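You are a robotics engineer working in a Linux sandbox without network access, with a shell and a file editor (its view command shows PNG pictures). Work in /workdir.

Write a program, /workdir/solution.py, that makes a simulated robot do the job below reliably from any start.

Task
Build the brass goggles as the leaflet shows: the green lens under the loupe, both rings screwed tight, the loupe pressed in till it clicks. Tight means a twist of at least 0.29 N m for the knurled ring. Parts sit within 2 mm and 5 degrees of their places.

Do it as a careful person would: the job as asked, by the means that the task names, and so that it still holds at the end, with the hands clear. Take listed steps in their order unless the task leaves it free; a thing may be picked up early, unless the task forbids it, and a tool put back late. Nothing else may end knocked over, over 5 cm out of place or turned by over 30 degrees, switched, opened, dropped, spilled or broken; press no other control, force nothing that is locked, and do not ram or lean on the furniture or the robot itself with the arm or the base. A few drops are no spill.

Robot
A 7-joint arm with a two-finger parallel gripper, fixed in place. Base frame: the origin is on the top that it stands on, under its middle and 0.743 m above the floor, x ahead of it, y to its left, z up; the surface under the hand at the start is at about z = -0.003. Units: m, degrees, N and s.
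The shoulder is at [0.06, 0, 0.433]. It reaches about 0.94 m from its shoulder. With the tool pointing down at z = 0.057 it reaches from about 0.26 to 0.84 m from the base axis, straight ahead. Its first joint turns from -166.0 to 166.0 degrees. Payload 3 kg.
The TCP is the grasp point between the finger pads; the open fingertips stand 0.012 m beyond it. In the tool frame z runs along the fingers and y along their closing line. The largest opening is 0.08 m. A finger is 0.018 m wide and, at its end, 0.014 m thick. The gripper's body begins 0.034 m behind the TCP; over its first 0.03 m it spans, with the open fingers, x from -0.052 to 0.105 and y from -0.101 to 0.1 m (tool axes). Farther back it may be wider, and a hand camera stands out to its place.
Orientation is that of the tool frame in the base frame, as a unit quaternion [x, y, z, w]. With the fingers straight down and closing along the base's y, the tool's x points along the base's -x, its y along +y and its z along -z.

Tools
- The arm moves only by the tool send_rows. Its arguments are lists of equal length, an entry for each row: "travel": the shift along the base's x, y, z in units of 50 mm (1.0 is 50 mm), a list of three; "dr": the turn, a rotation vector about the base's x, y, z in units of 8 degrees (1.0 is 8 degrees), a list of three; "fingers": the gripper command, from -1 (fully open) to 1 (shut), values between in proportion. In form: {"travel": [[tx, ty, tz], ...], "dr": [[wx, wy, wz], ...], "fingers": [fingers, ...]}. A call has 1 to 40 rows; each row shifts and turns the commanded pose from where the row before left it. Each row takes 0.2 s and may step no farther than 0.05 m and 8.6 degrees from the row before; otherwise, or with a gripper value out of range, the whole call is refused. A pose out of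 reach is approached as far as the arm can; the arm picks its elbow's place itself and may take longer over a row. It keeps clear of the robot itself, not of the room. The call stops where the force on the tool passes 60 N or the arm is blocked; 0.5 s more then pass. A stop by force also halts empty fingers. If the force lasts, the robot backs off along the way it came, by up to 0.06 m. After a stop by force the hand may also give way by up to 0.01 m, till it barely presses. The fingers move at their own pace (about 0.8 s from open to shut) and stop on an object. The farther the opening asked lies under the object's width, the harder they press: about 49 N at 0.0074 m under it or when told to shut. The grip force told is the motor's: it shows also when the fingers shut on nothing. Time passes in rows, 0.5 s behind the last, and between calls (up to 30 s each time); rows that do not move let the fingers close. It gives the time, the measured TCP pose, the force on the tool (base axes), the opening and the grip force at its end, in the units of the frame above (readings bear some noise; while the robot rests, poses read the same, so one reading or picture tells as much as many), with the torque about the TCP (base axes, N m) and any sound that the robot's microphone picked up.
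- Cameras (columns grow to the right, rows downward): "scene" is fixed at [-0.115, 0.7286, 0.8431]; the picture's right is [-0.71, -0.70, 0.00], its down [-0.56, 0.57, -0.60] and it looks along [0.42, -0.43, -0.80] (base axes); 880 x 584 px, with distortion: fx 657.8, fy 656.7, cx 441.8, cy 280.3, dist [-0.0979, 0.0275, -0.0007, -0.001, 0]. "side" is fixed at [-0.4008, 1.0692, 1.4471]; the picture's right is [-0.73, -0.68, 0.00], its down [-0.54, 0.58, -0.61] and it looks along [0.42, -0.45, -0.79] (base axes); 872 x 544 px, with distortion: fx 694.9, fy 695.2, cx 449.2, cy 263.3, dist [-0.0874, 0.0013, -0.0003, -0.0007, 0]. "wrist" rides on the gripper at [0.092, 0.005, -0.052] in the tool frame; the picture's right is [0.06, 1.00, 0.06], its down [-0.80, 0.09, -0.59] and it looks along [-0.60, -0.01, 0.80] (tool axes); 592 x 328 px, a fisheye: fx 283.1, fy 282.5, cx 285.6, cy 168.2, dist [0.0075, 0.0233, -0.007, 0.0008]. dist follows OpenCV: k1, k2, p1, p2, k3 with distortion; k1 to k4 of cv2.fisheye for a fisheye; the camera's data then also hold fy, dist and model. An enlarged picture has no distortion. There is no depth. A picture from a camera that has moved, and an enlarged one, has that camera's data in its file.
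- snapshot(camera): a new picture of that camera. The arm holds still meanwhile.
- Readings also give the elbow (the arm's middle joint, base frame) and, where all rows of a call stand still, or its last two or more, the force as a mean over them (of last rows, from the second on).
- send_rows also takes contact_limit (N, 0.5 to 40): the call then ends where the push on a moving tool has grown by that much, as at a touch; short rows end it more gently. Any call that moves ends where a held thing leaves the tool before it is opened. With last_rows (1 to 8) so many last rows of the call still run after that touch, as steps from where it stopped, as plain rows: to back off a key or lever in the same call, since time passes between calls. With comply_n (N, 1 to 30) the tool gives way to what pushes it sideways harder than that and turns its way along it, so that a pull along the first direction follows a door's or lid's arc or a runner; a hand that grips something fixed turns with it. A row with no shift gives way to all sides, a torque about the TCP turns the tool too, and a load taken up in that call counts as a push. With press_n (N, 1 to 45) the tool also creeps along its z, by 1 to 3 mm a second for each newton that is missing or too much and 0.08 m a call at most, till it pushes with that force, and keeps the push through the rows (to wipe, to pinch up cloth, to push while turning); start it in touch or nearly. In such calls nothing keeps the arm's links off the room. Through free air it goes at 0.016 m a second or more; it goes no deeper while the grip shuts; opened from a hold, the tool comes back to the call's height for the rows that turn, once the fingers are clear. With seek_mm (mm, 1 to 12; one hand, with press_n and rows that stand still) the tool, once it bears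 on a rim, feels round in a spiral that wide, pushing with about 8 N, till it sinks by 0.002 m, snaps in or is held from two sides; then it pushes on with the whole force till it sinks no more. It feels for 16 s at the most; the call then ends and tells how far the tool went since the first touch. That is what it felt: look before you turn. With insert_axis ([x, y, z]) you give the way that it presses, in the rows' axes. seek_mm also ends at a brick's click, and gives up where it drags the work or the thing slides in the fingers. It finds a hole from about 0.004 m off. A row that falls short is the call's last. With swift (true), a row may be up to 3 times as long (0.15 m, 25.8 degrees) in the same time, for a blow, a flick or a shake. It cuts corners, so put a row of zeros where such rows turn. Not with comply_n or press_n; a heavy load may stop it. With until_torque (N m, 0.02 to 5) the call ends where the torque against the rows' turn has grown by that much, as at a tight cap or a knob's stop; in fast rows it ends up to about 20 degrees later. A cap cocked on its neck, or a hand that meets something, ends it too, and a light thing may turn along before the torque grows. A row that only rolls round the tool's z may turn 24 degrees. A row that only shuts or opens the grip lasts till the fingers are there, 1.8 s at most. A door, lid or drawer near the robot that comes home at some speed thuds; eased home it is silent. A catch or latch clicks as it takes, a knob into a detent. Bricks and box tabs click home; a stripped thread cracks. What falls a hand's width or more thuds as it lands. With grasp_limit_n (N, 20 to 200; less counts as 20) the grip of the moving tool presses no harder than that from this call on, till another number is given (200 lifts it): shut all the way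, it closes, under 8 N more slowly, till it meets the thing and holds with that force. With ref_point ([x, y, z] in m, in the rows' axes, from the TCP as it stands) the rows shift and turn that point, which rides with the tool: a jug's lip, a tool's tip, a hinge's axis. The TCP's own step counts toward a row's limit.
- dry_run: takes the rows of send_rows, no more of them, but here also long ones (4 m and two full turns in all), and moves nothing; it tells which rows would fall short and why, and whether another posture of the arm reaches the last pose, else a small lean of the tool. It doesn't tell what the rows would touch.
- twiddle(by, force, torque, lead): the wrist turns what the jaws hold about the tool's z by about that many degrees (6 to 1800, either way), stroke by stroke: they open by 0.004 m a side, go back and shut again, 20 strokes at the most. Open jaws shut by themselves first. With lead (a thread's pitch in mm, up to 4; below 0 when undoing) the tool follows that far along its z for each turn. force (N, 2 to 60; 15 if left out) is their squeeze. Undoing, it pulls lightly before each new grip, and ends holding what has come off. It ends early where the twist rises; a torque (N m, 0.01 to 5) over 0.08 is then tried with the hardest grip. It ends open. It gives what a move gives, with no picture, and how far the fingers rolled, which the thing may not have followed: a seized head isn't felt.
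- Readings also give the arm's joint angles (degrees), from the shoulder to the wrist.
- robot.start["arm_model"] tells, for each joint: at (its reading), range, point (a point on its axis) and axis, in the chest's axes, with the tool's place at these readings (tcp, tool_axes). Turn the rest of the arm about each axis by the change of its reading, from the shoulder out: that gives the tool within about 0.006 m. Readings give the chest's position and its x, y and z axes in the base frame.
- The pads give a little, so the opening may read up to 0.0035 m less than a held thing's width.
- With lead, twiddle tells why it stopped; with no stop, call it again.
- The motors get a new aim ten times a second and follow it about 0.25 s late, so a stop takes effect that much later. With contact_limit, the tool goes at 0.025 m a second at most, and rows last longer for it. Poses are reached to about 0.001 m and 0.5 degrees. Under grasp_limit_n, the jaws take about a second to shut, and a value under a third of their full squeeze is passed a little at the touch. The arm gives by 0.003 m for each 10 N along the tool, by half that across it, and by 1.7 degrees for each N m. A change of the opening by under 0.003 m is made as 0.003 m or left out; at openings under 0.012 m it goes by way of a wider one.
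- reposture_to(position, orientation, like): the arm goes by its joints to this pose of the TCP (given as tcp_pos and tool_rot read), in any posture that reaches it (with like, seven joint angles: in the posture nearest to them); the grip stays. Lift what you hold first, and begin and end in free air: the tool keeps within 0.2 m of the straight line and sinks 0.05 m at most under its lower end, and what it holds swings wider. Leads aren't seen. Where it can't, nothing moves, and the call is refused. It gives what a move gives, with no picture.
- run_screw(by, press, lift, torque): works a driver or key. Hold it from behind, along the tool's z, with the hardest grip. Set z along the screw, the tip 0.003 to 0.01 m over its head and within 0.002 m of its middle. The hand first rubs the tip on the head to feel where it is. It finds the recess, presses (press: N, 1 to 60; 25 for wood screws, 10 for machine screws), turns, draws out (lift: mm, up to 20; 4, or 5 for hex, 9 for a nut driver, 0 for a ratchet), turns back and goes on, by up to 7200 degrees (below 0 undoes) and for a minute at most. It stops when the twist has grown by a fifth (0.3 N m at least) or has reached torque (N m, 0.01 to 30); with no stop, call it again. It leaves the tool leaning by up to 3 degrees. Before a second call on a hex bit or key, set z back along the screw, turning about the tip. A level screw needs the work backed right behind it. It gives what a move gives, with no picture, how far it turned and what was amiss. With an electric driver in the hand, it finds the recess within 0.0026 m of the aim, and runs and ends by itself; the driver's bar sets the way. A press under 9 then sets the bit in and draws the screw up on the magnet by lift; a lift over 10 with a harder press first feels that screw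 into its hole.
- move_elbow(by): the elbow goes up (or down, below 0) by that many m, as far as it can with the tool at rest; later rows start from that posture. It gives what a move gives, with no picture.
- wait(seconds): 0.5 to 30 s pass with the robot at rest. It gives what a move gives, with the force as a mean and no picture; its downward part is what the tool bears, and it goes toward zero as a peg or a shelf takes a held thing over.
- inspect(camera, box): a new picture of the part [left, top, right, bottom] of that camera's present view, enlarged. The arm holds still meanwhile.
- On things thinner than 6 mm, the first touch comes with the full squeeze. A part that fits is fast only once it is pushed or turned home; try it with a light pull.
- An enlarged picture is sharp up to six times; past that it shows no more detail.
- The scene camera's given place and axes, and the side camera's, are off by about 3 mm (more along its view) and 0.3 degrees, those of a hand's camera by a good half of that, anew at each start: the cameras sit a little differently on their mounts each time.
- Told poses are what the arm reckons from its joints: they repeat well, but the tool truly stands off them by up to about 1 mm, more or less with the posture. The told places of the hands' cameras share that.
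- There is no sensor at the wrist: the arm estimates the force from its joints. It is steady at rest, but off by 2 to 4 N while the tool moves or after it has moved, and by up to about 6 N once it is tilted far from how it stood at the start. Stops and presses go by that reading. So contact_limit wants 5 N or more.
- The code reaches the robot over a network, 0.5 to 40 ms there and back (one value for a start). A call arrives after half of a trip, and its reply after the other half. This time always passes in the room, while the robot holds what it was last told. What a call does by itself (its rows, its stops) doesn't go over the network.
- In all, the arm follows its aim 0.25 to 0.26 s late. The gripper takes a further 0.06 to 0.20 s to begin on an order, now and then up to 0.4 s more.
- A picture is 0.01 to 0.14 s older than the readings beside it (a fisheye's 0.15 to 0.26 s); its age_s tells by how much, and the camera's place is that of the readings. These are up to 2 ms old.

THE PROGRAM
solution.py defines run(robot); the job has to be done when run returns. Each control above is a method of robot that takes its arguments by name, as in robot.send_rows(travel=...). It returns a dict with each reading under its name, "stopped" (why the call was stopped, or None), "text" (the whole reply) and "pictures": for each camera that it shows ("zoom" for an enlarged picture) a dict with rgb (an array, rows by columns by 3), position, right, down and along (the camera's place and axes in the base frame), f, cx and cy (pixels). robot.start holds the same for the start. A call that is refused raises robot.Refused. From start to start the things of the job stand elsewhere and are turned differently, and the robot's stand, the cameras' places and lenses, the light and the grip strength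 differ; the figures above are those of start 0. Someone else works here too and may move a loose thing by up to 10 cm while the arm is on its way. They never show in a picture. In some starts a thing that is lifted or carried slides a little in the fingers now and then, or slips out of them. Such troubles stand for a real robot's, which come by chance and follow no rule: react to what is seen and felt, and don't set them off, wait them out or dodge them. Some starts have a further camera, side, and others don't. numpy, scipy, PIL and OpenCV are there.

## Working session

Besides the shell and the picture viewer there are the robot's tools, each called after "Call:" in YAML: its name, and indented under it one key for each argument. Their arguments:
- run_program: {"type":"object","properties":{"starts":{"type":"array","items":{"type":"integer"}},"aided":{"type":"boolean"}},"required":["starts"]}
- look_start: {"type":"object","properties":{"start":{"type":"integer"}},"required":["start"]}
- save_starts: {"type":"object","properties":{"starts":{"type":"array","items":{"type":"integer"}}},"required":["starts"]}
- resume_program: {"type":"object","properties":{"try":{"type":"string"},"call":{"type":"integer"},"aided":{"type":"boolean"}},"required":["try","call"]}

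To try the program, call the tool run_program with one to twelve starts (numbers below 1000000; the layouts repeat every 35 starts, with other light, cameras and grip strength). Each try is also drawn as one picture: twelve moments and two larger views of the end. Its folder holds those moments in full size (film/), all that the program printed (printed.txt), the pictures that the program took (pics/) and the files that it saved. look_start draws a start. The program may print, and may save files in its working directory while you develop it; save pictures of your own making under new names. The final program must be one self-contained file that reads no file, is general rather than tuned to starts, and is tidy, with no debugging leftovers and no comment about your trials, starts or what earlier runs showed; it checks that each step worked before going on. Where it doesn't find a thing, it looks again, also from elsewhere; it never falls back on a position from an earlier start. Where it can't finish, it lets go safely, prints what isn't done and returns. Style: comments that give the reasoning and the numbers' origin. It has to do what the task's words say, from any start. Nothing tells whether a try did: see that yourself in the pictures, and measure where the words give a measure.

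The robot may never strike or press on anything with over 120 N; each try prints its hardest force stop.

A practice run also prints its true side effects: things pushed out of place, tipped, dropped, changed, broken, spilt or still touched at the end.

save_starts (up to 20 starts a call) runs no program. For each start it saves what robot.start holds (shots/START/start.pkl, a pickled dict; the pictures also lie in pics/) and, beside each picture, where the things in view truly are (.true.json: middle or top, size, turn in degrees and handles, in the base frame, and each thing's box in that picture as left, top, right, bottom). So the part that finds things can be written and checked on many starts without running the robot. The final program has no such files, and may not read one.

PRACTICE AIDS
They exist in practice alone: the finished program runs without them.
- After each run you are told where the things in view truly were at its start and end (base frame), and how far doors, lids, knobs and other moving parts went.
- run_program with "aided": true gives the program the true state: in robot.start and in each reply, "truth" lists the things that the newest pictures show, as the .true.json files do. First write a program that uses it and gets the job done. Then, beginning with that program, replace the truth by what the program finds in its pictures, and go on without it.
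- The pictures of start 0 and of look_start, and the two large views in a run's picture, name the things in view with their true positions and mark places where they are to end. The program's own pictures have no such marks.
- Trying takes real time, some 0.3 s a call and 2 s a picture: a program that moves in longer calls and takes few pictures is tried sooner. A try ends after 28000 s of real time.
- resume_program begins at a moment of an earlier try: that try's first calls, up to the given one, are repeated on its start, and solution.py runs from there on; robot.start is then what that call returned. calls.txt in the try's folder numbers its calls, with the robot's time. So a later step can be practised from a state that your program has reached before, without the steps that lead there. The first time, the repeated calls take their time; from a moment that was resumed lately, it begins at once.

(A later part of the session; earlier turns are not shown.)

```bash
cd /workdir && sed -n 300,570p src/p7_job.py; cat src/p4_arm.py
```

```text
        return max(length(off[:2]), abs(off[2])) < within and thing.tilt < 3.5

    def view_seat(self, seat, count):
        """Close views of a point of the frame. They also tell how the frame lies now, for it
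        has a little play in its jig."""
        frame = self.things["frame"]
        views = self.scout.close_views(frame.point(*seat) + 0.012 * Z, 0.055, count)
        self.scout.measure("frame", views, frame, freedom(1, 0.4, 0, 1))
        return views

    def check(self, name, seat, within):
        """Looks whether a part that was let go sits in its seat; in doubt, from more sides."""
        for count in (2, 4):
            views = self.view_seat(seat, count)
            found = self.scout.measure(name, views, self.things[name],
                                       freedom(1.5, 1.5, 3, 2 * (name == "loupe")))
            if found and self.lies_at(name, seat, within):
                return
        if not found:
            self.scout.lose(name, self.things[name])
        raise Setback(f"the {name} does not sit right")

    def survey(self):
        self.arm.jaws(FULL_OPENING)
        self.arm.shift(max(0.37 - self.arm.tool[2, 3], 0) * Z, speed=0.15)
        self.scout.take_stock()

    def uncover(self, name):
        """Takes the loupe away to its stand if it lies across a part."""
        way_up = self.things[name].points() + np.linspace(0, 0.03, 7)[:, None, None] * Z
        if "loupe" in self.things and self.things["loupe"].distance(way_up).min() < 3 * MM:
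            self.stand_loupe()

    def make_room(self):
        """Moves out any part that the hand could hardly get at once the cups are built up."""
        frame, things = self.things["frame"], self.things
        rings = {cup: Thing(RING, pose(frame.point(*cup, CUP_TOP)), frame.size) for cup in CUPS}
        for name in STACKS[0][1:] + STACKS[1][1:]:
            thing = self.scout.where(name)
            if frame.distance(thing.middle) < 0.1:
                pinch, (grips, costs) = wall(thing.shape), round_grips(thing)
                things.update(rings)
                later = self.pilot.weigh(grips, costs, *way_in(grips, pinch.width(thing)))[0]
                for cup in CUPS:
                    del things[cup]
                if np.isfinite(later).sum() < 10:
                    self.uncover(name)
                    with contextlib.suppress(NoRoom):
                        self.pick(name, pinch, grips, costs)
                    if self.pilot.held:
                        self.put_down(0)

    def mount(self, name, cup, within=1.5):
        """Sets a lens, a guard or a ring on one of the cups, unless it sits there already."""
        shape, base = SHAPES[name], STACKS[cup][STACKS[cup].index(name) - 1]
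        foot, depth, allowance = SEAT[shape]
        seat = np.r_[CUPS[cup], foot]
        if self.lies_at(name, seat, within):
            return
        # The part beneath may have come off again; a few mm are only the frame's play in its jig.
        if base != "frame":
            self.mount(base, cup, 8)
        self.uncover(name)
        self.take(name, wall(shape), round_grips)
        # A part has to pass over the one beneath it, which has a little play on its cup.
        frame = self.things["frame"]
        point = frame.point(*seat)
        if base != "frame":
            point[:2] = self.things[base].middle[:2]
        # A guard's spokes go along the strap, as on the leaflet. Leaning fingers would meet the
        # cup before a lens is right down, so they may let it slide the last bit.
        spin, short = grid(np.arange(0, 360, 60 if shape is GUARD else 10), (0, 1.5, 3, 4.5))
        seats = pose(point + np.outer(short, Z) * MM, frame.pose[:3, :3]) @ turn(np.outer(spin, Z))
        self.lower(base, seats, 2 * short, depth * frame.scale, allowance * MM)
        self.let_go()
        self.check(name, seat, 1.5)

    def tighten(self, opening, enough):
        """Turns the ring on in small steps with the hardest grip; its seat stiffens by only
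        0.05 N m a degree. Tells the twist reached, over what the wrist reads when it turns
        nothing; only the mean of three steps counts, or one less twice its scatter."""
        arm = self.arm
        idle = np.mean([arm.roll(1) for _ in range(5)])
        arm.jaws(0, grasp_limit_n=200)
        twists, reached = [0, 0], 0
        while reached < enough and len(twists) < 16:
            twists.append(arm.roll(2) - idle)
            reached = max(reached, np.mean(twists[-3:]), twists[-1] - 0.2)
        arm.jaws(opening)
        return reached

    def screw_down(self, name, first, stroke, opening):
        """Turns a ring clockwise, stroke by stroke from the first pose, and tells whether it
        got tight. A light grip runs it down, so that it cannot be driven hard into its seat."""
        arm, rolled, snug = self.arm, 0, self.twists[name] > SNUG_TWIST
        while rolled < 5 * 360:
            arm.line(first)
            if snug:
                # Where the pads slide short of an ample twist, two tight turns are the proof.
                enough = TIGHT_TWIST if self.twists[name] >= TIGHT_TWIST else AMPLE_TWIST
                self.twists[name] = self.tighten(opening, enough)
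                if self.twists[name] >= enough:
                    return True
                snug = self.twists[name] > SNUG_TWIST
            else:
                arm.jaws(0, grasp_limit_n=20)
                if abs(arm.opening - wall(RING).width(self.things[name])) > 2.5 * MM:
                    return False
                free = arm.line(first @ turn(stroke * Z), until_torque=0.35)
                snug = not free or arm.torque[2] > SNUG_TWIST or rolled > 3 * 360
                arm.jaws(opening)
            rolled += max(length(turn_between(first, arm.tool)), 10)
        return False

    def screw_on(self, name, cup):
        """Sets a ring on its thread, runs it down, and draws it tight."""
        arm, pilot, tight = self.arm, self.pilot, np.r_[CUPS[cup], TIGHT_FOOT]
        if not self.lies_at(name, tight + 2 * Z, 4.2):          # not on its thread yet
            self.mount(name, cup)
        frame, ring = self.things["frame"], self.things[name]
        # The gap between the rings is 24 mm, so the 14 mm fingers may open only a little.
        opening = wall(RING).width(ring) + 5 * MM
        # At this height the pads bear on the ring all its way down.
        centre = frame.point(*CUPS[cup], TIGHT_FOOT + TIP_HEIGHT[RING]) + TIP * Z
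        goals = pose(centre) @ pointing_down(np.arange(0, 360, 10), 0)
        room = pilot.roll_room(goals, pilot.weigh(goals, 0, 0.04 * Z, [opening])[1])
        costs = np.where(room > 10, 500 / (room + 1), np.inf)      # about the strokes needed
        index = pilot.reach(goals, costs, 0.04 * Z, [opening])
        arm.jaws(opening + 2 * MM)
        if not arm.line(goals[index], 0.02, contact_limit=TOUCH):
            self.scout.lose(name, ring)
            raise Setback(f"the fingers met something on their way to the {name}")
        arm.jaws(opening)
        first = goals[index] @ turn(-room[index] * Z)
        done = self.screw_down(name, first, 2 * room[index], opening)
        self.let_go()
        self.things[name] = ring.at(pose(frame.point(*tight)))
        self.check(name, tight, 1.5)
        if not done:
            raise Setback(f"the {name} is not tight")

    def try_rings(self):
        """Makes sure that neither ring has worked loose, before the loupe bars the way."""
        for cup, stack in enumerate(STACKS):
            with contextlib.suppress(NoRoom):
                self.screw_on(stack[-1], cup)

    def plugging_grips(self, pinch, seats, easy_lean):
        """Grips on the loupe, costed also by how well it can then be plugged into one of the
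        seats: with room for the arm, with little lean, and not seen end-on by the camera."""
        loupe, pilot = self.things["loupe"], self.pilot
        grips, costs = turning_grips(pilot, loupe, pinch, 0, seats[0, 2, 3] - pilot.room.level)
        axes = loupe.pose[:3, 2] @ grips[:, :3, :3]
        costs += ((angle_between(axes, -Z) / easy_lean) ** 2
                  + 8 * (axes @ unit(self.scout.camera.mount[:3, 3])) ** 4)
        return grips, np.min([pilot.weigh(seat @ inverse(loupe.pose) @ grips, costs, 0.033 * Z,
                                          [pinch.width(loupe) + more for more in (0, 0.01)])[0]
                              for seat in seats], 0)

    def stand_loupe(self):
        """The loupe lies on its side, but must be held from above to go into the frame; its
        stand holds it upright while the hand changes its grip."""
        if self.scout.where("loupe").tilt < 25:
            return
        stand = self.scout.where("stand")
        seats = (stand.pose @ pose(STAND_SEAT * stand.scale * Z)
                 @ turn(np.outer((45, 135, 225, 315), Z)))      # the square peg fits four ways
        self.take("loupe", SPAN, lambda _: self.plugging_grips(SPAN, seats, 45))
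        self.lower("stand", seats, 0, PEG_LENGTH * stand.scale, 4 * MM)
        self.let_go()
        if self.scout.look_again("loupe").tilt > 25:
            raise Setback("the loupe does not stand in its stand")

    def press(self, most):
        """Pushes down in steps of 5 N until something clicks, giving way to any push sideways:
        the arm yields by 0.3 mm a newton along the tool and by half that across it."""
        arm = self.arm
        first, floor = arm.force * (1, 1, 0), arm.tool[2, 3] - 7 * MM
        for _ in range(16):
            if arm.clicked or arm.force[2] > most or arm.tool[2, 3] < floor:
                break
            arm.shift((arm.force - first) * (0.1, 0.1, 0) * MM - 1.5 * MM * Z)
        arm.line(arm.tool)

    def fit_loupe(self):
        """Plugs the loupe into the frame, with its lens over the green one."""
        arm, scale = self.arm, self.things["frame"].scale
        seat = np.r_[SOCKET_AT, SOCKET_TOP - PEG_LENGTH]
        if not self.lies_at("loupe", seat, 4):
            self.stand_loupe()
            self.view_seat(seat, 3)
            seats = self.things["frame"].pose @ pose(seat * scale) @ turn([225 * Z])
            self.pick("loupe", wall(LOUPE), *self.plugging_grips(wall(LOUPE), seats, 8))
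            arm.clicked = False
            self.lower("frame", seats, 0, PEG_LENGTH * scale, 5 * MM)
            self.press(25)                      # more would slide the knob through the pads
            self.let_go()
        if not arm.clicked:
            top = self.things["loupe"].point(0, 0, LOUPE_LENGTH)
            goals = pose(top + (TIP + 4 * MM) * Z) @ pointing_down(np.arange(0, 360, 15), 0)
            arm.jaws(0)
            goal = goals[self.pilot.reach(goals, 0, 0.02 * Z)]
            arm.line(pose(-8 * MM * Z) @ goal, 0.01, contact_limit=TOUCH)
            self.press(48)                      # push fits take up to 42 N; the arm stops at 60
            self.let_go()
        self.check("loupe", seat, 1.2)
        if not arm.clicked:
            raise Setback("the loupe has not clicked")

    def recover(self):
        """Frees the hand after a setback. A part still held is set down where it came from, or
        failing that where it is."""
        arm, pilot, held = self.arm, self.pilot, self.pilot.held
        arm.rest()
        if held:
            name, width, origin = self.taken
            with contextlib.suppress(Setback):
                if arm.opening > width - 3 * MM:
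                    with contextlib.suppress(NoRoom):
                        pilot.reach((pose(0.03 * Z) @ origin)[None], 0)
                    arm.shift((origin - arm.aim)[2, 3] * Z, speed=0.015, contact_limit=TOUCH)
            pilot.held = None
            self.scout.lose(name, held.at(arm.tool @ held.pose))
        with contextlib.suppress(Setback):
            self.let_go()

    def withdraw(self):
        next(self.scout.viewpoints(self.things["frame"].middle, 0.3, 1))

    def steps(self):
        """The leaflet's steps in order, each as (title, method, its arguments)."""
        return [("find the kit", self.survey),
                ("make room round the frame", self.make_room),
                ("set the green lens in its cup", self.mount, "green lens", 0),
                ("set the red lens in its cup", self.mount, "red lens", 1),
                ("put a guard over the green lens", self.mount, "first guard", 0),
                ("put a guard over the red lens", self.mount, "second guard", 1),
                ("screw a ring over the green lens", self.screw_on, "first ring", 0),
                ("screw a ring over the red lens", self.screw_on, "second ring", 1),
                ("stand the loupe up", self.stand_loupe),
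                ("try both rings again", self.try_rings),
                ("click the loupe in", self.fit_loupe),
                ("take the hand away", self.withdraw)]

    def build(self):
        """Takes the steps one by one; a step that keeps failing ends the job."""
        steps = self.steps()
        for index, (_, step, *arguments) in enumerate(steps):
            reasons = []
            while len(reasons) < 10 and max(map(reasons.count, reasons), default=0) < 4:
                self.pilot.whim = 2 * len(reasons)
                try:
                    step(*arguments)
                    break
                except Exception as setback:    # whatever it was, the hand must come free safely
                    reasons.append(str(setback))
                    self.recover()
            else:
                print(f"Stopped because {reasons[-1]}. Not done:",
                      "; ".join(title for title, *_ in steps[index:]))
                return
        print("The goggles are built.")


def run(robot):
    Builder(robot).build()

# ---------------------------------------------------------------------------------------
# The robot
# ---------------------------------------------------------------------------------------

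ROW_SHIFT, ROW_TURN, ROW_TIME, MOST_ROWS = 0.05, 8.0, 0.2, 40    # send_rows' units and limit
TOUCH = 7       # N; the arm's force reading alone wanders by up to 4


class Chain:
    """The arm's kinematics, from robot.start["arm_model"]; postures come in stacks."""

    def __init__(self, start):
        model = start["arm_model"]
        chest = pose(start["chest position"], np.transpose(start["chest axes"]))
        self.at = np.array(model["at"])
        self.low, self.high = np.transpose(model["range"])
        self.points = carried(chest, model["point"])
        self.axes = unit(np.array(model["axis"]) @ chest[:3, :3].T)
        axes = Rotation.from_matrix(np.transpose(model["tool_axes"])).as_matrix()
        self.tool = chest @ pose(model["tcp"], axes)

    def forward(self, postures):
        """The tool's poses, and a point on each joint's axis and that axis."""
        link = pose(np.zeros((len(postures), 3)))
        points, axes = [], []
        for point, axis, change in zip(self.points, self.axes, (postures - self.at).T):
            points.append(link[:, :3, :3] @ point + link[:, :3, 3])
            axes.append(link[:, :3, :3] @ axis)
            link = link @ pose(point) @ turn(np.outer(change, axis)) @ pose(-point)
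        return link @ self.tool, np.stack(points, 1), np.stack(axes, 1)

    def solve(self, postures, goals, rounds, spare=False):
        """Postures that reach the goals by the least change, as the robot's own rows do, and
        whether they do. With `spare` the free elbow also draws the joints off their limits."""
        postures = np.array(np.broadcast_to(postures, (len(goals), 7)))
        middle, half = (self.high + self.low) / 2, (self.high - self.low) / 2
        for left in range(rounds, -1, -1):
            tools, points, axes = self.forward(postures)
            error = np.c_[(goals - tools)[:, :3, 3], np.radians(turn_between(tools, goals))]
            if not left:
                return postures, length(error) < 0.5 * MM
            rates = np.concatenate([np.cross(axes, tools[:, None, :3, 3] - points), axes], -1)
            jacobian = np.swapaxes(rates, 1, 2)
            wish = np.zeros(postures.shape + (1,))
            if spare and left > 5:
                off = (postures - middle) / half
                wish[..., 0] = -0.25 * off ** 7 - 0.15 * off * [0, 0, 1, 0, 0, 0, 0]
            damped = jacobian @ rates + 1e-4 * np.eye(6)
            step = wish + rates @ np.linalg.solve(damped, error[..., None] - jacobian @ wish)
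            step = np.degrees(step[..., 0])
            step /= np.maximum(1, np.abs(step).max(1, keepdims=True) / 20)
            postures = np.clip(postures + step, self.low, self.high)

    def margin(self, postures):
        """How far each posture's tightest joint is from its limit."""
        return np.minimum(postures - self.low, self.high - postures).min(-1)

    def arm_balls(self, postures):
        """Balls over the forearm and the wrist's housing, in the base frame."""
        _, points, axes = self.forward(postures)
        elbow, wrist = points[:, 3], points[:, 5]
        centres = [elbow] + [wrist - back * axes[:, 4] for back in np.linspace(0, 0.36, 7)]
        centres += [wrist - back * axes[:, 4] + out * axes[:, 5]
                    for back, out in ((0, 0.07), (0.06, 0.06), (0.12, 0.04))]
        centres = np.stack(centres, 1)
        return np.concatenate([centres, np.full(centres.shape[:2] + (1,), 0.06)], -1)


class Arm:
    """Sends the robot's calls and keeps its newest readings."""

    def __init__(self, robot):
        self.robot = robot
        self.chain = Chain(robot.start)
        self.clicked = False
        self.read(robot.start)
        self.aim = self.tool            # the commanded pose, from which rows count
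        self.asked = self.opening       # the opening asked

    def read(self, reply):
        self.force, self.torque = np.array(reply["force"]), np.array(reply["wrist_torque"])
        self.clicked |= any(word in str(reply.get("heard")) for word in ("snap", "click"))
        self.tool = pose(reply["tcp_pos"], Rotation.from_quat(reply["tool_rot"]).as_matrix())
        self.posture = np.array(reply["joint angles"])
        self.opening = reply["gripper_width"]
        self.stop = reply["stopped"] or ""

    def call(self, name, **arguments):
        """Runs a control after which the commanded pose is where the tool stands."""
        self.read(getattr(self.robot, name)(**arguments))
        self.aim = self.tool
        if "left the tool" in self.stop:
            raise Setback("the part slipped out of the fingers")

    def rows(self, count, shift=np.zeros(3), spin=np.zeros(3), **options):
        fingers = float(np.clip(1 - 2 * self.asked / FULL_OPENING, -1, 1))
        self.call("send_rows", travel=[(shift / count / ROW_SHIFT).tolist()] * count,
                  dr=[(spin / count / ROW_TURN).tolist()] * count, fingers=[fingers] * count,
                  **options)

    def line(self, goal, speed=0.06, **options):
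        """Moves the tool straight to a pose; tells whether it got there without a stop."""
        shift, spin = (goal - self.aim)[:3, 3], turn_between(self.aim, goal)
        count = max(length(shift) / (speed * ROW_TIME), length(spin) / ROW_TURN, 1)
        self.rows(int(min(np.ceil(count), MOST_ROWS)), shift, spin, **options)
        if not self.stop:
            self.aim = goal
        return not self.stop

    def feel(self, goal):
        """Creeps toward a pose until something is in the way; tells how far short it stays."""
        unloaded = self.force
        if not self.line(goal, 0.008, contact_limit=TOUCH):
            # The arm draws back from a touch by some 2 mm, and a part that only caught on a
            # chamfer slides on; so it goes on in steps, by the force read at rest.
            way = (goal - self.aim)[:3, 3]
            steps = int(length(way) / (1.2 * MM)) + 1
            for _ in range(steps):
                self.shift(way / steps)
                if (unloaded - self.force) @ unit(way) > TOUCH:
                    break
            self.line(self.tool)
        return length((goal - self.tool)[:3, 3])

    def wiggle(self):
        """Feels round with a light push down, so that a part caught on a rim slips in."""
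        self.rows(3, press_n=8, seek_mm=3, insert_axis=(-Z).tolist())

    def shift(self, vector, **options):
        return self.line(pose(vector) @ self.aim, **options)

    def roll(self, angle):
        """Turns the downward tool clockwise; tells the torque against that."""
        self.line(self.aim @ turn(angle * Z))
        return self.torque[2]

    def jaws(self, opening, **options):
        aim, self.asked = self.aim, min(opening, FULL_OPENING)
        self.rows(2, **options)
        self.aim = aim

    def swing(self, posture):
        """Moves by the joints, in legs short enough to follow the path that was checked; a leg
        that the robot refuses is halved. Tells whether it got there."""
        first = self.posture
        legs = int(np.abs((posture - first)[:6]).max() // 50) + 1
        waypoints = list(np.linspace(posture, first, legs + 1)[:-1])
        while waypoints:
            goal = self.chain.forward(waypoints[-1][None])[0][0]
            try:
                self.call("reposture_to", position=goal[:3, 3].tolist(),
                          orientation=Rotation.from_matrix(goal[:3, :3]).as_quat().tolist(),
                          like=waypoints[-1].tolist())
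            except self.robot.Refused:
                if length(waypoints[-1] - first) < 10:
                    return False
                waypoints.append((waypoints[-1] + first) / 2)
                continue
            if self.stop:
                raise Setback(f"the arm stopped on its way: {self.stop}")
            self.aim, first = goal, waypoints.pop()
        return True

    def rest(self):
        """Lets the arm settle, for a picture is up to a quarter of a second old."""
        self.read(self.robot.wait(seconds=0.5))
```

```bash
cd /workdir && cat dev/v.sh dev/y6.py dev/dbg.py dev/b.sh dev/res.sh; python dev/sum.py 049 | cut -c1-260
```

```text
#!/bin/bash
# v.sh RUN START A B [grep -v pattern]
awk "\$2>=$3 && \$2<=$4" /workdir/runs/$1_start$2/out.txt | awk '!/weigh/ || /ok 0/' | grep -vE "MEAS True|repo|${5:-ZZZ}" | cut -c6- | sed -E "s/\{'contact_limit': 7\}/CL/; s/\{'stopped': .stopped in (row [0-9]+):/\1/; s/ s[01]\.[0-9]+$//; s/send t[0-9]+//; s/\[0\. 0\. 0\.\] r0/jaws/; s/ Tz -?0\.[01][0-9]?//; s/ best inf.*//" | tr -s ' ' | cut -c1-150
exec(open('/workdir/dev/st.py').read())
hub,level,cl=pickle.load(open(sys.argv[1]+'/room.pkl','rb'))
im=cv2.resize(cv2.imread(sys.argv[1]+'/room.png'),None,fx=3,fy=3,interpolation=0)
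R=Room(hub,level,cl)
for p,z in zip(((cl-R.corner)/R.CELL)[:,:2]+.5,cl[:,2]):
    if z>level+.022: cv2.circle(im,(int(p[1]*3),int(p[0]*3)),1 if z<.09 else 2,(0,0,0) if z<.09 else (255,255,255),-1)
cv2.imwrite('my/room.png',im[300:,250:]); print(level,len(cl),(cl[:,2]>.09).sum())

# ---- development only -------------------------------------------------------------
import sys, pickle, time, traceback, os
np.set_printoptions(suppress=True,precision=1,linewidth=220)
class DBG: out=None; fits=[]; n=0; rec=[]; t0=time.time(); calls=0; weigh=None; pilot=None; cam=None
def log(*a):
    if DBG.out: print('%4d %3d'%(time.time()-DBG.t0,DBG.calls),*a,file=DBG.out,flush=True)
def _draw(view,things,others=()):
    im=view.rgb[:,:,::-1].astype(np.uint8).copy()
    for t in things:
        for u in visible_edges(view,t,others)[2]: cv2.circle(im,(int(u[0]*16),int(u[1]*16)),14,(255,255,0),-1,cv2.LINE_AA,4)
    return im
def tstr(t): return '%s %s tilt%.1f yaw%.1f'%(t.shape.name,t.pose[:3,3]/MM,angle_between(t.pose[:3,2],Z),bearing(t.pose[:3,0]))
_fit=fit
def fit(views,guess,spread,others=(),*a,**k):
    share,t=_fit(views,guess,spread,others,*a,**k); DBG.n+=1; DBG.best=max(getattr(DBG,'best',0),share)
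    log('FIT#%d %.2f'%(DBG.n,share),tstr(t),'d',(t.middle-guess.middle)/MM,'r',turn_between(guess.pose,t.pose),'s%.3f'%t.size)
    for i,v in enumerate(views): cv2.imwrite('f%03d_%d.jpg'%(DBG.n,i),_draw(v,[t],others),[1,85])
    return share,t
_meas=Scout.measure
def _m(self,name,*a,**k):
    DBG.best=0; r=_meas(self,name,*a,**k); log('MEAS',bool(r),'%.2f'%DBG.best,name); return r
Scout.measure=_m
_pl=plausible
def plausible(*a):
    r=_pl(*a)
    if not r: log('IMPLAUSIBLE',tstr(a[1]))
    return r
_cal=calibrate
def calibrate(camera,*a):
    share,t=_cal(camera,*a); log('CAL %.2f'%share,tstr(t),'s%.4f'%t.size,camera.error[:3,3]/MM,10*turn_between(pose(),camera.error)); return share,t
_search=search
def search(views,plan,shape,*a,**k):
    G=_search(views,plan,shape,*a,**k); log('SEARCH',shape.name,' '.join('%.2f%s'%(s,(g.middle/MM).astype(int)) for s,g in G[:4]))
    t=getattr(plan,'tint',None)
    if t is not None: cv2.imwrite('plan%d.jpg'%DBG.calls,(np.exp(np.dstack([-t[...,1],0*t[...,0],t[...,0]]))*110).clip(0,255).astype(np.uint8))
    return G
_room=Room.__init__
def _r(self,hub,level,cloud,*a):
    _room(self,hub,level,cloud,*a); im=cv2.applyColorMap((np.sqrt(self.heights.clip(0)/.35)*255).clip(0,255).astype(np.uint8),cv2.COLORMAP_TURBO)
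    for t in (DBG.pilot.things.values() if DBG.pilot else ()):
        ij=((carried(t.pose,t.shape.edges[:,:3]*t.scale)-self.corner)/self.CELL).round().astype(int); im[ij[:,0],ij[:,1]]=255
    cv2.imwrite('room.png',im); pickle.dump((hub,level,cloud),open('room.pkl','wb')); log('ROOM',len(cloud))
Room.__init__=_r
_weigh=Pilot.weigh
def _w(self,goals,*a,**k):
    DBG.pilot=self; DBG.weigh=(goals,*a); t=time.time(); r=_weigh(self,goals,*a,**k); c=r[0]; i=c.argmin()
    if len(goals)>1: log('weigh %d ok %d best %.1f tilt %.0f q'%(len(goals),np.isfinite(c).sum(),c[i],angle_between(goals[i,:3,2],-Z)),r[1][i].astype(int),'%.1fs'%(time.time()-t))
    return r
Pilot.weigh=_w
def _state():
    p=DBG.pilot; f=lambda t:t and (t.shape.name,t.pose,t.size)
    return dict(things={k:f(t) for k,t in p.things.items()},held=f(p.held),posture=p.arm.posture,opening=p.arm.opening,err=DBG.cam.error,cast=DBG.scout.cast,weigh=DBG.weigh)
def _sb(self,*a):
    Exception.__init__(self,*a)
    if DBG.pilot and DBG.pilot.things: log('SETBACK',*a); pickle.dump(_state(),open('sb%d.pkl'%DBG.calls,'wb'))
def _wrapstep(n):
    g=getattr(Builder,n)
    def f(self,*a):
        DBG.cam=self.scout.camera; DBG.scout=self.scout; DBG.pilot=self.pilot; log('STEP',n,*a); pickle.dump(_state(),open('st%d.pkl'%DBG.calls,'wb')); return g(self,*a)
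    setattr(Builder,n,f)
for _n in('survey','mount','screw_on','stand_loupe','fit_loupe','withdraw','lay_out','make_room','put_down','drag'): _wrapstep(_n)
_lies=Builder.lies_at
def _l(self,name,seat,within):
    r=_lies(self,name,seat,within); off=self.things['frame'].local(self.things[name].pose[:3,3])-seat
    if length(off)<15: log('AT',name,r,off,'tilt%.1f'%angle_between(self.things[name].pose[:3,2],Z))
    return r
Builder.lies_at=_l
Setback.__init__=_sb
_rec=Builder.recover
def _rc(self):
    e=sys.exc_info()[1]
    if not isinstance(e,Setback): log('BUG',traceback.format_exc())
    return _rec(self)
Builder.recover=_rc
_ti=Builder.tighten
def _t(self,*a):
    r=_ti(self,*a); log('TWIST %.2f'%r); return r
Builder.tighten=_t
class Proxy:
    def __init__(s,r): s.r=r; s.start=r.start; s.Refused=r.Refused
    def __getattr__(s,name):
        def f(**k):
            try: r=getattr(s.r,name)(**k)
            except s.Refused as e: log('REFUSED',name,e); pickle.dump((name,k,str(e)),DBG.rec); raise
            DBG.calls+=1; pickle.dump((name,k,dict(r,pictures={a:dict(p,rgb=cv2.imencode('.png',p['rgb'])[1]) for a,p in (r.get('pictures') or {}).items()})),DBG.rec); DBG.rec.flush()
            if name in('send_rows','twiddle','reposture_to') and (name!='reposture_to' or r['stopped'] or DBG.pilot.held):
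                extra={a:b for a,b in r.items() if a not in('text','pictures','truth','tcp_pos','tool_rot','force','wrist_torque','gripper_width','finger_force','joint angles','elbow','chest position','chest axes','time_s','mean force') and b is not None and not a.startswith(('joints al','stopped in'))}
                log(name[:4],'t%.0f'%r['time_s'],('%s r%.0f'%(np.sum(k['travel'],0)*50,np.sum(k['dr'],0)[2]*8)) if 'travel' in k else '',{a:b for a,b in k.items() if np.isscalar(b)} or '','p',np.array(r['tcp_pos'])/MM,'F',r['force'],'Tz',r['wrist_torque'][2],'w%.1f/%.0f'%(r['gripper_width']/MM,r['finger_force']),('heard\': \''+extra.pop('heard')+"'" if 'heard' in extra else ''),str(extra).replace('the force on the tool changed by as much as was asked','TOUCH').split('; the commanded')[0][:150] if extra else '')
            return r
        return f
_run=run
def run(robot):
    DBG.out=open('out.txt','w'); DBG.rec=open('rec.pkl','wb'); pickle.dump(dict(start=robot.start,rec=[]),DBG.rec)
    try: _run(Proxy(robot))
    except Exception: log(traceback.format_exc()); print('CRASH')
    log('END rss',__import__('resource').getrusage(0).ru_maxrss//1024,'cpu %d'%time.process_time())
#!/bin/bash
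cd /workdir; cat src/p*.py "$@" dev/dbg.py > solution.py; python3 -c "import solution"
#!/bin/bash
# res.sh RUNDIRNAME stN.pkl FIRSTSTEP : debug build that resumes from a saved state
cd /workdir; (echo; echo "RD,ST,FIRST='/workdir/runs/$1','$2',$3"; cat dev/x3.py) > /tmp/x3.py; dev/b.sh /tmp/x3.py
049_start339 OK 1665s miss0 low [0.78, 0.78] T0.61 T0.59 [@374 noroom] LAY@374 PUT@386 T0.39 T0.44 snap@555(32.6) rss314 cpu285
049_start340 OK 1618s miss1 low [0.74, 0.77] [@131 red lens is no longer where it was] T0.57 T0.74 T0.66 T0.83 snap@560(34.3) rss306 cpu264
049_start341 Stopped because the hand finds no room there. Not done: scre 1513s miss30 low [0.56, 0.73] [@90 green lens is no longer where it was] SEEK@254 T0.56 [@318 part slipped out of the fingers] @387 second ring [0. 0.9 5. ] tilt3.9 @399 second ring [0.1
049_start342 OK 1586s miss0 low [0.74, 0.74] [@97 fingers missed the green lens] T0.68 T0.78 [@402 noroom] LAY@402 PUT@412 T0.63 T0.55 snap@565(23.7) rss269 cpu264
049_start343 OK 1510s miss1 low [0.75, 0.76] [@206 first ring is no longer where it was] T0.61 T0.61 T0.38 T0.39 snap@519(8.7) rss276 cpu244
049_start344 Stopped because index 0 is out of bounds for axis 0 with siz 166s miss0 low [] CRASH  166  61 send t87 [0. 0. 0.] r0  p [480.3  -2.7 449.9] F [-0.2, 2.3, 0.1] Tz 0.12 w79.9/0   CRASH  166  61 send t87 [0. 0. 0.] r0  p [480.3  -2.7 449.9] F [-0.2, 
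049_start345 OK 1208s miss0 low [0.75, 0.76] T0.66 T0.60 REF@372 T0.46 T0.73 snap@477(5.2) rss258 cpu231
049_start346 OK 1618s miss1 low [0.76, 0.81] [@232 part slipped out of the fingers] T0.59 T0.21 T0.58 T0.55 T0.37 snap@570(-0.5) rss304 cpu260
049_start347 OK 1645s miss0 low [0.73, 0.73] T0.68 [@299 noroom] LAY@299 PUT@310 T0.62 T0.71 T0.68 snap@593(33.3) rss316 cpu290
049_start348 OK 1629s miss0 low [0.74, 0.76] [@87 green lens has shifted] [@153 part slipped out of the fingers] [@203 noroom] LAY@203 PUT@216 [@256 fingers missed the second guard] T0.60 T0.61 REF@484 T0.60 T0.51 snap@606(28.5) rss262 cpu273
```

```bash
cd /workdir && ls runs/049_start344 runs/049_start344/film; grep -n -i "stopped\|force" runs/049_start342/out.txt | grep -v "grew\|touch" | head -20 | cut -c1-250
```

```text
runs/049_start344:
calls.txt
film
film.png
out.txt
pics
plan39.jpg
printed.txt
rec.pkl
room.pkl
room.png
solution.py
st1.pkl
st42.pkl
st47.pkl
st52.pkl
st57.pkl

runs/049_start344/film:
00_0s.png
01_5s.png
02_10s.png
03_16s.png
04_21s.png
05_28s.png
06_46s.png
07_56s.png
08_66s.png
09_76s.png
10_87s.png
11_88s.png
305: 811 334 send t589 [  0.    0.  -15.4] r0 {'contact_limit': 7} p [206.9 491.   45. ] F [-0.7, 0.2, 0.6] Tz 0.03 w48.3/32  {'stopped': "stopped in row 10: TOUCH
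402:1073 420 send t781 [ 0.  0. -6.] r0 {'contact_limit': 7} p [  6.2 395.7  15.3] F [-1.0, -1.1, 0.3] Tz 0.18 w3.8/56  {'stopped': 'stopped in row 4: the force on the tool passed its limit at 60 N (the readings are from after the stop)
523:1524 541 send t1000 [  0.    0.  -13.9] r0 {'contact_limit': 7} p [236.6 401.9  59.8] F [-1.9, 0.2, 0.0] Tz -0.01 w11.5/55  {'stopped': "stopped in row 9: TOUCH
540:1554 558 send t1018 [ -0.   0. -28.] r0 {'contact_limit': 7} p [240.1 399.5  78.5] F [-0.1, 0.6, 0.9] Tz 0.02 w0.0/42  {'stopped': "stopped in row 14: TOUCH
```

```bash
cd /workdir && dev/v.sh 049 341 300 470 | head -170
```

```text
300 [0. 0. 0.] r-2 p [276.2 329. 39.3] F [2.4, 1.7, -1.1] Tz 0.73 w50.2/61 
301 jaws p [276.4 329.4 38.6] F [0.1, 0.5, -1.3] w56.2/0 
301 TWIST 0.56
302 jaws p [276.5 329.5 38.6] F [0.1, 0.5, -1.3] w56.2/0 
303 [ 0. 0. 50.] r0 p [277. 328.8 89.5] F [0.5, 0.2, 0.1] w56.2/0 
304 jaws p [276.9 328.8 89.4] F [0.5, 0.2, 0.1] w80.0/0 
310 FIT#50 0.91 goggle frame [275.6 366.3 -8.8] tilt0.0 yaw-87.1 d [ 0.1 -0.5 -0.2] r [ 0. 0. -0.5]
310 FIT#51 0.79 knurled ring [277.1 328.4 22.7] tilt1.0 yaw0.0 d [-0.7 -0.7 -0.8] r [-0.9 -0.6 0. ]
310 FIT#52 0.68 knurled ring [277.1 328.8 40.4] tilt178.5 yaw0.0 d [ 0.1 -0.1 -1. ] r [-0.6 0.2 -0. ]
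310 AT first ring True [ 0.3 -0.5 -0.6] tilt1.0
310 STEP screw_on second ring 1
310 STEP mount second ring 1
310 STEP mount second guard 1 8
310 AT second guard True [ 0.4 -1.8 -0.3] tilt0.2
313 FIT#53 0.85 knurled ring [378.8 237.5 -9. ] tilt0.2 yaw0.5 d [ 1.3 1.8 -1.6] r [-0.2 0.1 -0. ]
313 FIT#54 0.58 knurled ring [378.9 236.9 8.7] tilt179.4 yaw0.5 d [ 0.1 -0.5 -1.1] r [ 0.8 0.1 -0. ]
314 jaws p [377.2 235.2 73.6] F [-1.3, 1.4, -1.1] w60.0/0 
315 [ 1.3 1.8 -58.5] r0 CL p [379.1 238. 15.4] F [0.5, 1.6, -1.1] w60.0/0 
316 [ 0. 0. -8.1] r0 CL p [379. 237.6 6.8] F [1.2, 2.3, -0.8] w60.0/0 
317 jaws {'grasp_limit_n': 35} p [378.9 237.7 6.8] F [1.2, 2.3, -0.5] w50.3/35 
318 [ 0. 0.1 40. ] r0 p [378.1 236.6 39.7] F [1.5, 1.0, 0.1] w39.7/0 row 5 the held thing left the tool
318 SETBACK the part slipped out of the fingers
320 jaws p [378.2 236.5 39.6] F [1.0, 1.3, -0.1] w32.7/0 
321 [ 0. 0. 50.] r0 p [378.1 237.1 89.3] F [0.4, 0.8, -1.4] w32.7/0 
322 jaws p [378.4 237.1 89.7] F [0.4, 0.7, -1.2] w80.0/0 
322 STEP screw_on second ring 1
332 SEARCH knurled ring 0.90[383 234 0] 0.32[564 345 17] 0.32[557 229 16] 0.29[381 266 16]
342 FIT#55 0.80 knurled ring [383.6 235.1 -9. ] tilt0.1 yaw0.4 d [0.4 0.2 0.9] r [-0.1 0.1 -1. ]
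342 FIT#56 0.54 knurled ring [383.7 234.7 8.3] tilt178.7 yaw-0.4 d [-0.1 -0.2 -1.5] r [ 1.1 0.7 -0.8]
342 ROOM 17111
342 STEP mount second ring 1
342 STEP mount second guard 1 8
342 AT second guard True [ 0.4 -1.8 -0.3] tilt0.2
345 FIT#57 0.82 knurled ring [383.4 234.8 -9.1] tilt0.1 yaw0.4 d [-0.2 -0.3 -0.1] r [ 0. -0.1 0. ]
345 FIT#58 0.57 knurled ring [383.4 234.1 8.1] tilt178.7 yaw0.4 d [ 0.2 -0.7 -1.5] r [ 0.5 -1.2 0. ]
346 jaws p [383.6 235.1 71.9] F [-1.1, 0.9, -0.8] w60.0/0 
347 [ -0.3 -0.4 -57. ] r0 CL p [382.5 234.3 14.8] F [-1.2, 1.1, 0.5] w60.0/0 
348 [-0. -0. -8.1] r0 CL p [383.3 234.3 6.4] F [-0.7, 1.3, 0.9] w60.0/0 
349 jaws {'grasp_limit_n': 35} p [383.3 234.3 6.4] F [-0.7, 1.3, 0.9] w50.5/35 
350 [-0. 0.1 40. ] r0 p [383.1 234.7 47.1] F [0.2, 2.4, -1.0] w50.2/33 
352 FIT#59 0.82 knurled ring [382.3 234.5 21.2] tilt0.6 yaw0.5 d [-0.7 -0.1 -9.9] r [-0.3 0.3 -0.1]
357 FIT#60 0.66 lens guard [272.7 402.3 30.7] tilt0.2 yaw-27.6 d [ 0.7 -1. 2.3] r [ 0. -0. -1.1]
357 FIT#61 0.73 lens guard [272.5 402.3 41.3] tilt179.8 yaw-27.6 d [-0.2 0. -0.3] r [0. 0. 0.]
359 FIT#62 0.85 knurled ring [271.8 402.9 61.9] tilt0.2 yaw62.9 d [-0.1 -0.3 0.1] r [0.1 0.1 0. ]
362 FIT#63 0.44 lens guard [274.3 401.3 41.4] tilt179.8 yaw-31.4 d [ 1.7 -1. 0.1] r [-0. -0. 0.2]
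362 FIT#64 0.38 lens guard [274.1 401.7 30.5] tilt0.2 yaw-31.4 d [-0.1 0.4 -0.1] r [ 0. -0. 0.]
362 MEAS False 0.44 second guard
371 FIT#65 0.65 lens guard [272.3 402.9 43. ] tilt151.3 yaw-23.4 d [2.4 0.6 2.4] r [ -2. -28.8 10.7]
371 FIT#66 0.88 lens guard [277.3 403. 34. ] tilt29.2 yaw-24.4 d [-0.3 0. 0.5] r [ 0.4 -0.5 -0.7]
374 FIT#67 0.90 lens guard [277.2 403.1 34. ] tilt29.2 yaw-36.1 d [-0.1 0.2 0.1] r [0. 0. 0.1]
374 FIT#68 0.75 lens guard [272.4 403.2 43.3] tilt150.8 yaw-36.2 d [ 0.5 0.1 -0.2] r [-0. -0. -0.1]
376 FIT#69 0.85 knurled ring [277.6 402.6 68. ] tilt0.0 yaw-97.0 d [ 0. -0.4 0.4] r [-0.2 0.1 -0. ]
377 [ -0.1 0.1 -19. ] r-0 CL p [277. 402. 74.8] F [0.4, 1.5, -0.9] w50.2/33 
378 [ 0. 0. -15.9] r0 CL p [276.5 403. 59. ] F [-1.1, 5.4, -0.2] w50.2/32 
379 jaws p [276.9 402.1 58.8] F [-0.1, 3.0, 0.1] w60.0/0 
380 [ 0. 0. 50.] r0 p [276.3 401.5 108.4] F [1.4, 1.0, 1.2] w60.0/0 
381 jaws p [276.8 402.2 108.7] F [1.4, 1.2, 1.5] w80.0/0 
387 FIT#70 0.77 goggle frame [276.2 365.6 -9.4] tilt0.0 yaw-87.6 d [ 0.6 -0.7 -0.6] r [ 0. 0. -0.5]
387 FIT#71 0.80 knurled ring [275.5 403.1 32.3] tilt3.9 yaw-96.9 d [-0.9 -0.7 -0.5] r [-0.5 3.9 0. ]
387 FIT#72 0.58 knurled ring [276.2 403.5 49.7] tilt177.8 yaw-96.9 d [-0.3 0.3 -1.3] r [-0.7 -1.8 0. ]
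387 AT second ring False [0. 0.9 5. ] tilt3.9
399 FIT#73 0.85 goggle frame [276.3 365.5 -9.2] tilt0.0 yaw-87.3 d [ 0.1 -0.1 0.2] r [0. 0. 0.3]
399 FIT#74 0.77 knurled ring [275.3 402.9 32.4] tilt3.8 yaw-96.9 d [-0.2 -0.2 0.1] r [-0.2 -0.1 -0. ]
399 FIT#75 0.55 knurled ring [276.6 403.1 50.1] tilt175.6 yaw-96.9 d [-0.1 -0. -1. ] r [-0.5 0.6 0. ]
399 AT second ring False [0.1 0.9 4.9] tilt3.8
399 SETBACK the second ring does not sit right
401 jaws p [272.2 405.4 113.1] F [0.3, 0.2, -0.5] w80.0/0 
402 jaws p [272.2 405.4 113.1] F [0.2, 0.2, -0.6] w80.0/0 
402 STEP screw_on second ring 1
402 AT second ring False [0.1 0.9 7.6] tilt3.8
402 STEP mount second ring 1
402 AT second ring False [0.1 0.9 4.9] tilt3.8
402 STEP mount second guard 1 8
402 AT second guard False [-0. 2.8 5.8] tilt29.2
402 STEP mount red lens 1 8
402 AT red lens True [-0.7 -1.3 0.5] tilt0.3
405 FIT#76 0.89 lens guard [277.8 403.4 33.8] tilt30.2 yaw-65.5 d [ 0.5 0.4 -0.2] r [-1.7 -1. -0. ]
405 FIT#77 0.67 lens guard [272.4 403.5 43.2] tilt149.7 yaw-65.4 d [-0. -0.1 -0. ] r [-0.3 -0. -0. ]
406 jaws p [243. 422.1 108.3] F [-0.4, -2.0, -2.2] w52.8/0 
407 [ 26. -6.5 -50.6] r-0 CL p [268.2 415.3 57.9] F [-1.0, -2.1, 0.7] w52.8/0 
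408 [ 3.6 -1. -7.2] r0 CL p [272.5 414.3 51.5] F [-0.9, -1.9, 2.2] w52.8/0 
409 jaws {'grasp_limit_n': 35} p [273.2 414.9 57.2] F [0.4, -3.8, 18.2] w34.4/30 
409 SETBACK the fingers missed the second guard
411 jaws p [274.1 416. 60.9] F [0.9, -1.8, 0.2] w43.1/0 
412 [ 0. 0. 50.] r0 p [272.7 413.5 100.4] F [-0.4, -0.1, -0.8] w43.1/0 
413 jaws p [272.4 413.5 100.4] F [-0.2, 0.0, -0.7] w80.0/0 
413 STEP screw_on second ring 1
413 AT second ring False [0.1 0.9 7.6] tilt3.8
413 STEP mount second ring 1
413 AT second ring False [0.1 0.9 4.9] tilt3.8
413 STEP mount second guard 1 8
423 SEARCH lens guard 
432 FIT#78 0.49 lens guard [281. 402.8 34.7] tilt42.4 yaw-44.5 d [2.4 0.2 0.2] r [ -6.5 -11.3 -5. ]
432 FIT#79 0.54 lens guard [273.6 404.5 42.5] tilt137.6 yaw-42.2 d [-0.3 -0.1 -0.3] r [-1.5 0.3 1.2]
432 MEAS False 0.54 second guard
432 SEARCH lens guard 0.19[234 402 12] 0.17[225 378 9] 0.17[223 396 12] 0.17[234 393 14]
432 SEARCH lens guard 0.56[290 403 44] 0.56[289 402 45] 0.53[226 401 7] 0.51[228 369 22]
432 FIT#80 0.39 lens guard [284.5 404.4 44.6] tilt46.5 yaw-171.9 d [-2.4 0.7 4.2] r [ 4.7 -1.1 6.9]
432 FIT#81 0.44 lens guard [292.2 403.1 51.8] tilt133.3 yaw-173.6 d [-0. -0.2 -0.3] r [-0.9 0.3 -0.9]
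432 MEAS False 0.44 second guard
432 FIT#82 0.43 lens guard [284.7 404.8 44. ] tilt47.5 yaw163.6 d [-1. 1.2 2.6] r [ 7.3 0.1 10.2]
432 FIT#83 0.41 lens guard [292.5 403. 51.5] tilt133.1 yaw161.6 d [-0.1 -0.5 0.1] r [-1.5 -0.3 -0.6]
432 MEAS False 0.43 second guard
432 FIT#84 0.43 lens guard [220.9 407.1 -0.5] tilt88.7 yaw-89.0 d [-0.1 5.6 -8.3] r [13. 4.3 1.1]
432 FIT#85 0.44 lens guard [242.7 410.3 -2.5] tilt98.0 yaw-93.7 d [11. 2.4 -2.9] r [12.1 -5.8 2.9]
432 MEAS False 0.44 second guard
432 FIT#86 0.30 lens guard [222.8 368.7 22.7] tilt88.7 yaw128.0 d [-0.3 -0.4 0.6] r [-0.2 -0.3 -1.1]
432 FIT#87 0.37 lens guard [242.1 370.1 28.1] tilt98.4 yaw-135.3 d [8.5 0.7 4.5] r [ 9.6 -6.4 0.8]
432 MEAS False 0.37 second guard
432 FIT#88 0.36 lens guard [241.7 418.3 6.7] tilt93.3 yaw127.8 d [ 0.6 4.7 -10. ] r [16.1 -0.7 1.6]
432 FIT#89 0.40 lens guard [231.6 421.2 -3.3] tilt85.6 yaw112.9 d [ 0.7 3.6 -9.3] r [-7.3 -1.5 -0.6]
432 MEAS False 0.40 second guard
442 FIT#90 0.44 lens guard [288.6 398.2 20.9] tilt20.5 yaw-42.4 d [13.1 -1.7 0.2] r [-3.5 10.6 -8.4]
442 FIT#91 0.49 lens guard [285.2 399.6 30.3] tilt159.4 yaw-41.3 d [ 0.1 -0. -0.8] r [-0.7 0.1 1. ]
442 MEAS False 0.49 second guard
442 SEARCH lens guard 0.41[324 387 7] 0.38[311 412 8] 0.38[314 428 8] 0.38[313 395 16]
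442 FIT#92 0.37 lens guard [329.3 388.3 7.1] tilt89.1 yaw-78.9 d [-0.2 0.4 -0.1] r [-0.2 -0.1 0.3]
442 FIT#93 0.34 lens guard [307.4 395.5 6.9] tilt92.5 yaw-70.6 d [-11. 7.9 -0.6] r [2. 1.7 0.2]
442 MEAS False 0.37 second guard
442 FIT#94 0.36 lens guard [307.1 412.6 8.7] tilt90.2 yaw91.8 d [ 0.7 0.3 -0.2] r [ 1.9 -0.7 0. ]
442 FIT#95 0.40 lens guard [317.6 413.4 8.2] tilt89.8 yaw91.7 d [-0.4 0.2 -0.4] r [0. 0.1 0.2]
442 MEAS False 0.40 second guard
442 FIT#96 0.39 lens guard [306.2 426.2 -2.1] tilt91.5 yaw87.9 d [ -3.1 -2.3 -10.5] r [ -4.7 -13.2 0.9]
442 FIT#97 0.31 lens guard [315. 420.5 -7.4] tilt85.7 yaw85.5 d [-2. -6.2 -4.8] r [-9.2 2.3 1.7]
442 MEAS False 0.39 second guard
442 FIT#98 0.41 lens guard [306.8 397.4 6.2] tilt90.9 yaw-44.9 d [ -1. 2. -10.4] r [-9.2 0.5 0.7]
442 FIT#99 0.46 lens guard [317.6 398. 6.3] tilt89.3 yaw-49.3 d [-0.1 0. 0.2] r [-0.1 -0.2 -0.1]
442 MEAS False 0.46 second guard
442 FIT#100 0.43 lens guard [327. 389.9 7. ] tilt88.7 yaw87.1 d [-2.6 3.1 -3.3] r [-11.3 0.2 0.3]
442 FIT#101 0.33 lens guard [307.8 387.7 5.8] tilt92.9 yaw-47.9 d [-8.4 -1.5 -1.6] r [14.9 2.5 -0.6]
442 MEAS False 0.43 second guard
442 SEARCH lens guard 0.54[289 401 44] 0.51[323 363 21] 0.48[322 371 29] 0.48[319 421 6]
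442 FIT#102 0.36 lens guard [283.6 401.6 46.6] tilt51.5 yaw144.2 d [-2. -0.4 5.3] r [-3.2 7. -4.6]
442 FIT#103 0.38 lens guard [293.1 398.1 53.4] tilt127.7 yaw150.7 d [ 1.1 -2. 0.1] r [2.8 0.3 4. ]
442 MEAS False 0.38 second guard
442 FIT#104 0.43 lens guard [329.4 363.4 20.3] tilt88.6 yaw-70.0 d [ 0.4 -0.3 -0.8] r [-4.2 -0.7 -0.1]
442 FIT#105 0.40 lens guard [318.6 362.4 20.7] tilt91.4 yaw-70.1 d [ 0.1 -0.3 0.1] r [-0. -0. -0.]
442 MEAS False 0.43 second guard
442 FIT#106 0.40 lens guard [328.7 371.3 29.6] tilt88.6 yaw-80.2 d [ 0.3 -0.2 0.1] r [ 0.1 -0.1 1. ]
442 FIT#107 0.37 lens guard [318.1 370.3 29.8] tilt91.4 yaw-80.7 d [ 0.2 -0.3 -0.1] r [ 0.5 -0. -0. ]
442 MEAS False 0.40 second guard
442 FIT#108 0.26 lens guard [316. 415.6 10.4] tilt86.1 yaw81.5 d [-9.2 -5.8 4.2] r [-11.4 2. -2. ]
442 FIT#109 0.30 lens guard [304.9 414.6 0.7] tilt95.5 yaw78.4 d [ -0.3 -0.3 -10.5] r [5.1 1.9 4.8]
442 MEAS False 0.30 second guard
442 FIT#110 0.34 lens guard [304.6 425. 48.6] tilt91.3 yaw75.8 d [ 0.3 -0.1 0.4] r [-0.2 -0.2 -0.8]
442 FIT#111 0.31 lens guard [315.4 426. 48.6] tilt88.7 yaw76.7 d [0. 0.3 0.3] r [-0.1 -0. 0. ]
442 MEAS False 0.34 second guard
451 FIT#112 0.29 lens guard [277.6 458.4 18.1] tilt66.5 yaw-69.6 d [ 2.4 -2.1 -5.5] r [ 23.8 -34.1 -10.2]
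451 FIT#113 0.27 lens guard [267.7 457.1 22.3] tilt113.6 yaw-70.0 d [-0. 0.1 -0.2] r [ 2. 0.5 -0.3]
451 MEAS False 0.29 second guard
451 SEARCH lens guard 0.36[320 445 6] 0.36[320 450 8] 0.34[309 463 17] 0.32[274 461 22]
451 FIT#114 0.36 lens guard [323.8 442.1 -8. ] tilt88.1 yaw-82.1 d [ -2.2 -3.6 -14.8] r [ 5.7 1.7 -0.5]
451 FIT#115 0.34 lens guard [304. 446.3 -15.2] tilt91.0 yaw-84.8 d [-9. 4.9 -7.4] r [ 7. -0.5 -0.1]
451 MEAS False 0.36 second guard
451 FIT#116 0.35 lens guard [325.8 450.2 8.9] tilt88.9 yaw88.5 d [-0.2 -0.1 0.2] r [-0.5 0.1 0.6]
451 FIT#117 0.28 lens guard [315.1 449.7 8.9] tilt91.1 yaw88.4 d [ 0.1 0.1 -0.2] r [0.1 0. 0.1]
451 MEAS False 0.35 second guard
451 FIT#118 0.32 lens guard [301.8 462.7 18.5] tilt91.6 yaw-82.0 d [-2. -0.2 0.5] r [-2.1 1. -0. ]
451 FIT#119 0.27 lens guard [312.5 463.5 18.5] tilt88.4 yaw-82.0 d [-0.1 0.2 0.4] r [-0.4 -0. -0.1]
451 MEAS False 0.32 second guard
451 FIT#120 0.29 lens guard [278.9 462.9 19.4] tilt60.1 yaw15.7 d [-0.1 -0.1 -0.1] r [ 0.7 0.5 -0.2]
451 FIT#121 0.28 lens guard [269.7 460.3 24.5] tilt119.9 yaw18.3 d [-0.1 0.1 -0.3] r [-1.2 -0.3 0.4]
451 MEAS False 0.29 second guard
451 SEARCH lens guard 0.57[268 480 17] 0.57[268 480 18] 0.48[307 463 20] 0.48[307 464 18]
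451 FIT#122 0.38 lens guard [268.5 475. 14.9] tilt67.4 yaw-32.4 d [-0.5 -0.1 -0.8] r [-0.3 0.2 -0.2]
451 FIT#123 0.39 lens guard [268.8 489.2 16.3] tilt100.8 yaw-13.9 d [ 1. 3.9 -1.7] r [-11.9 2.2 0.7]
451 MEAS False 0.39 second guard
451 FIT#124 0.39 lens guard [268.5 475. 14.8] tilt67.4 yaw-107.4 d [-0.3 -0. -1.1] r [-0.9 0.1 0.1]
451 FIT#125 0.39 lens guard [268.5 489.3 13.7] tilt100.8 yaw-142.0 d [ 0.7 4. -4.2] r [-11.3 -7.3 -2.2]
451 MEAS False 0.39 second guard
```

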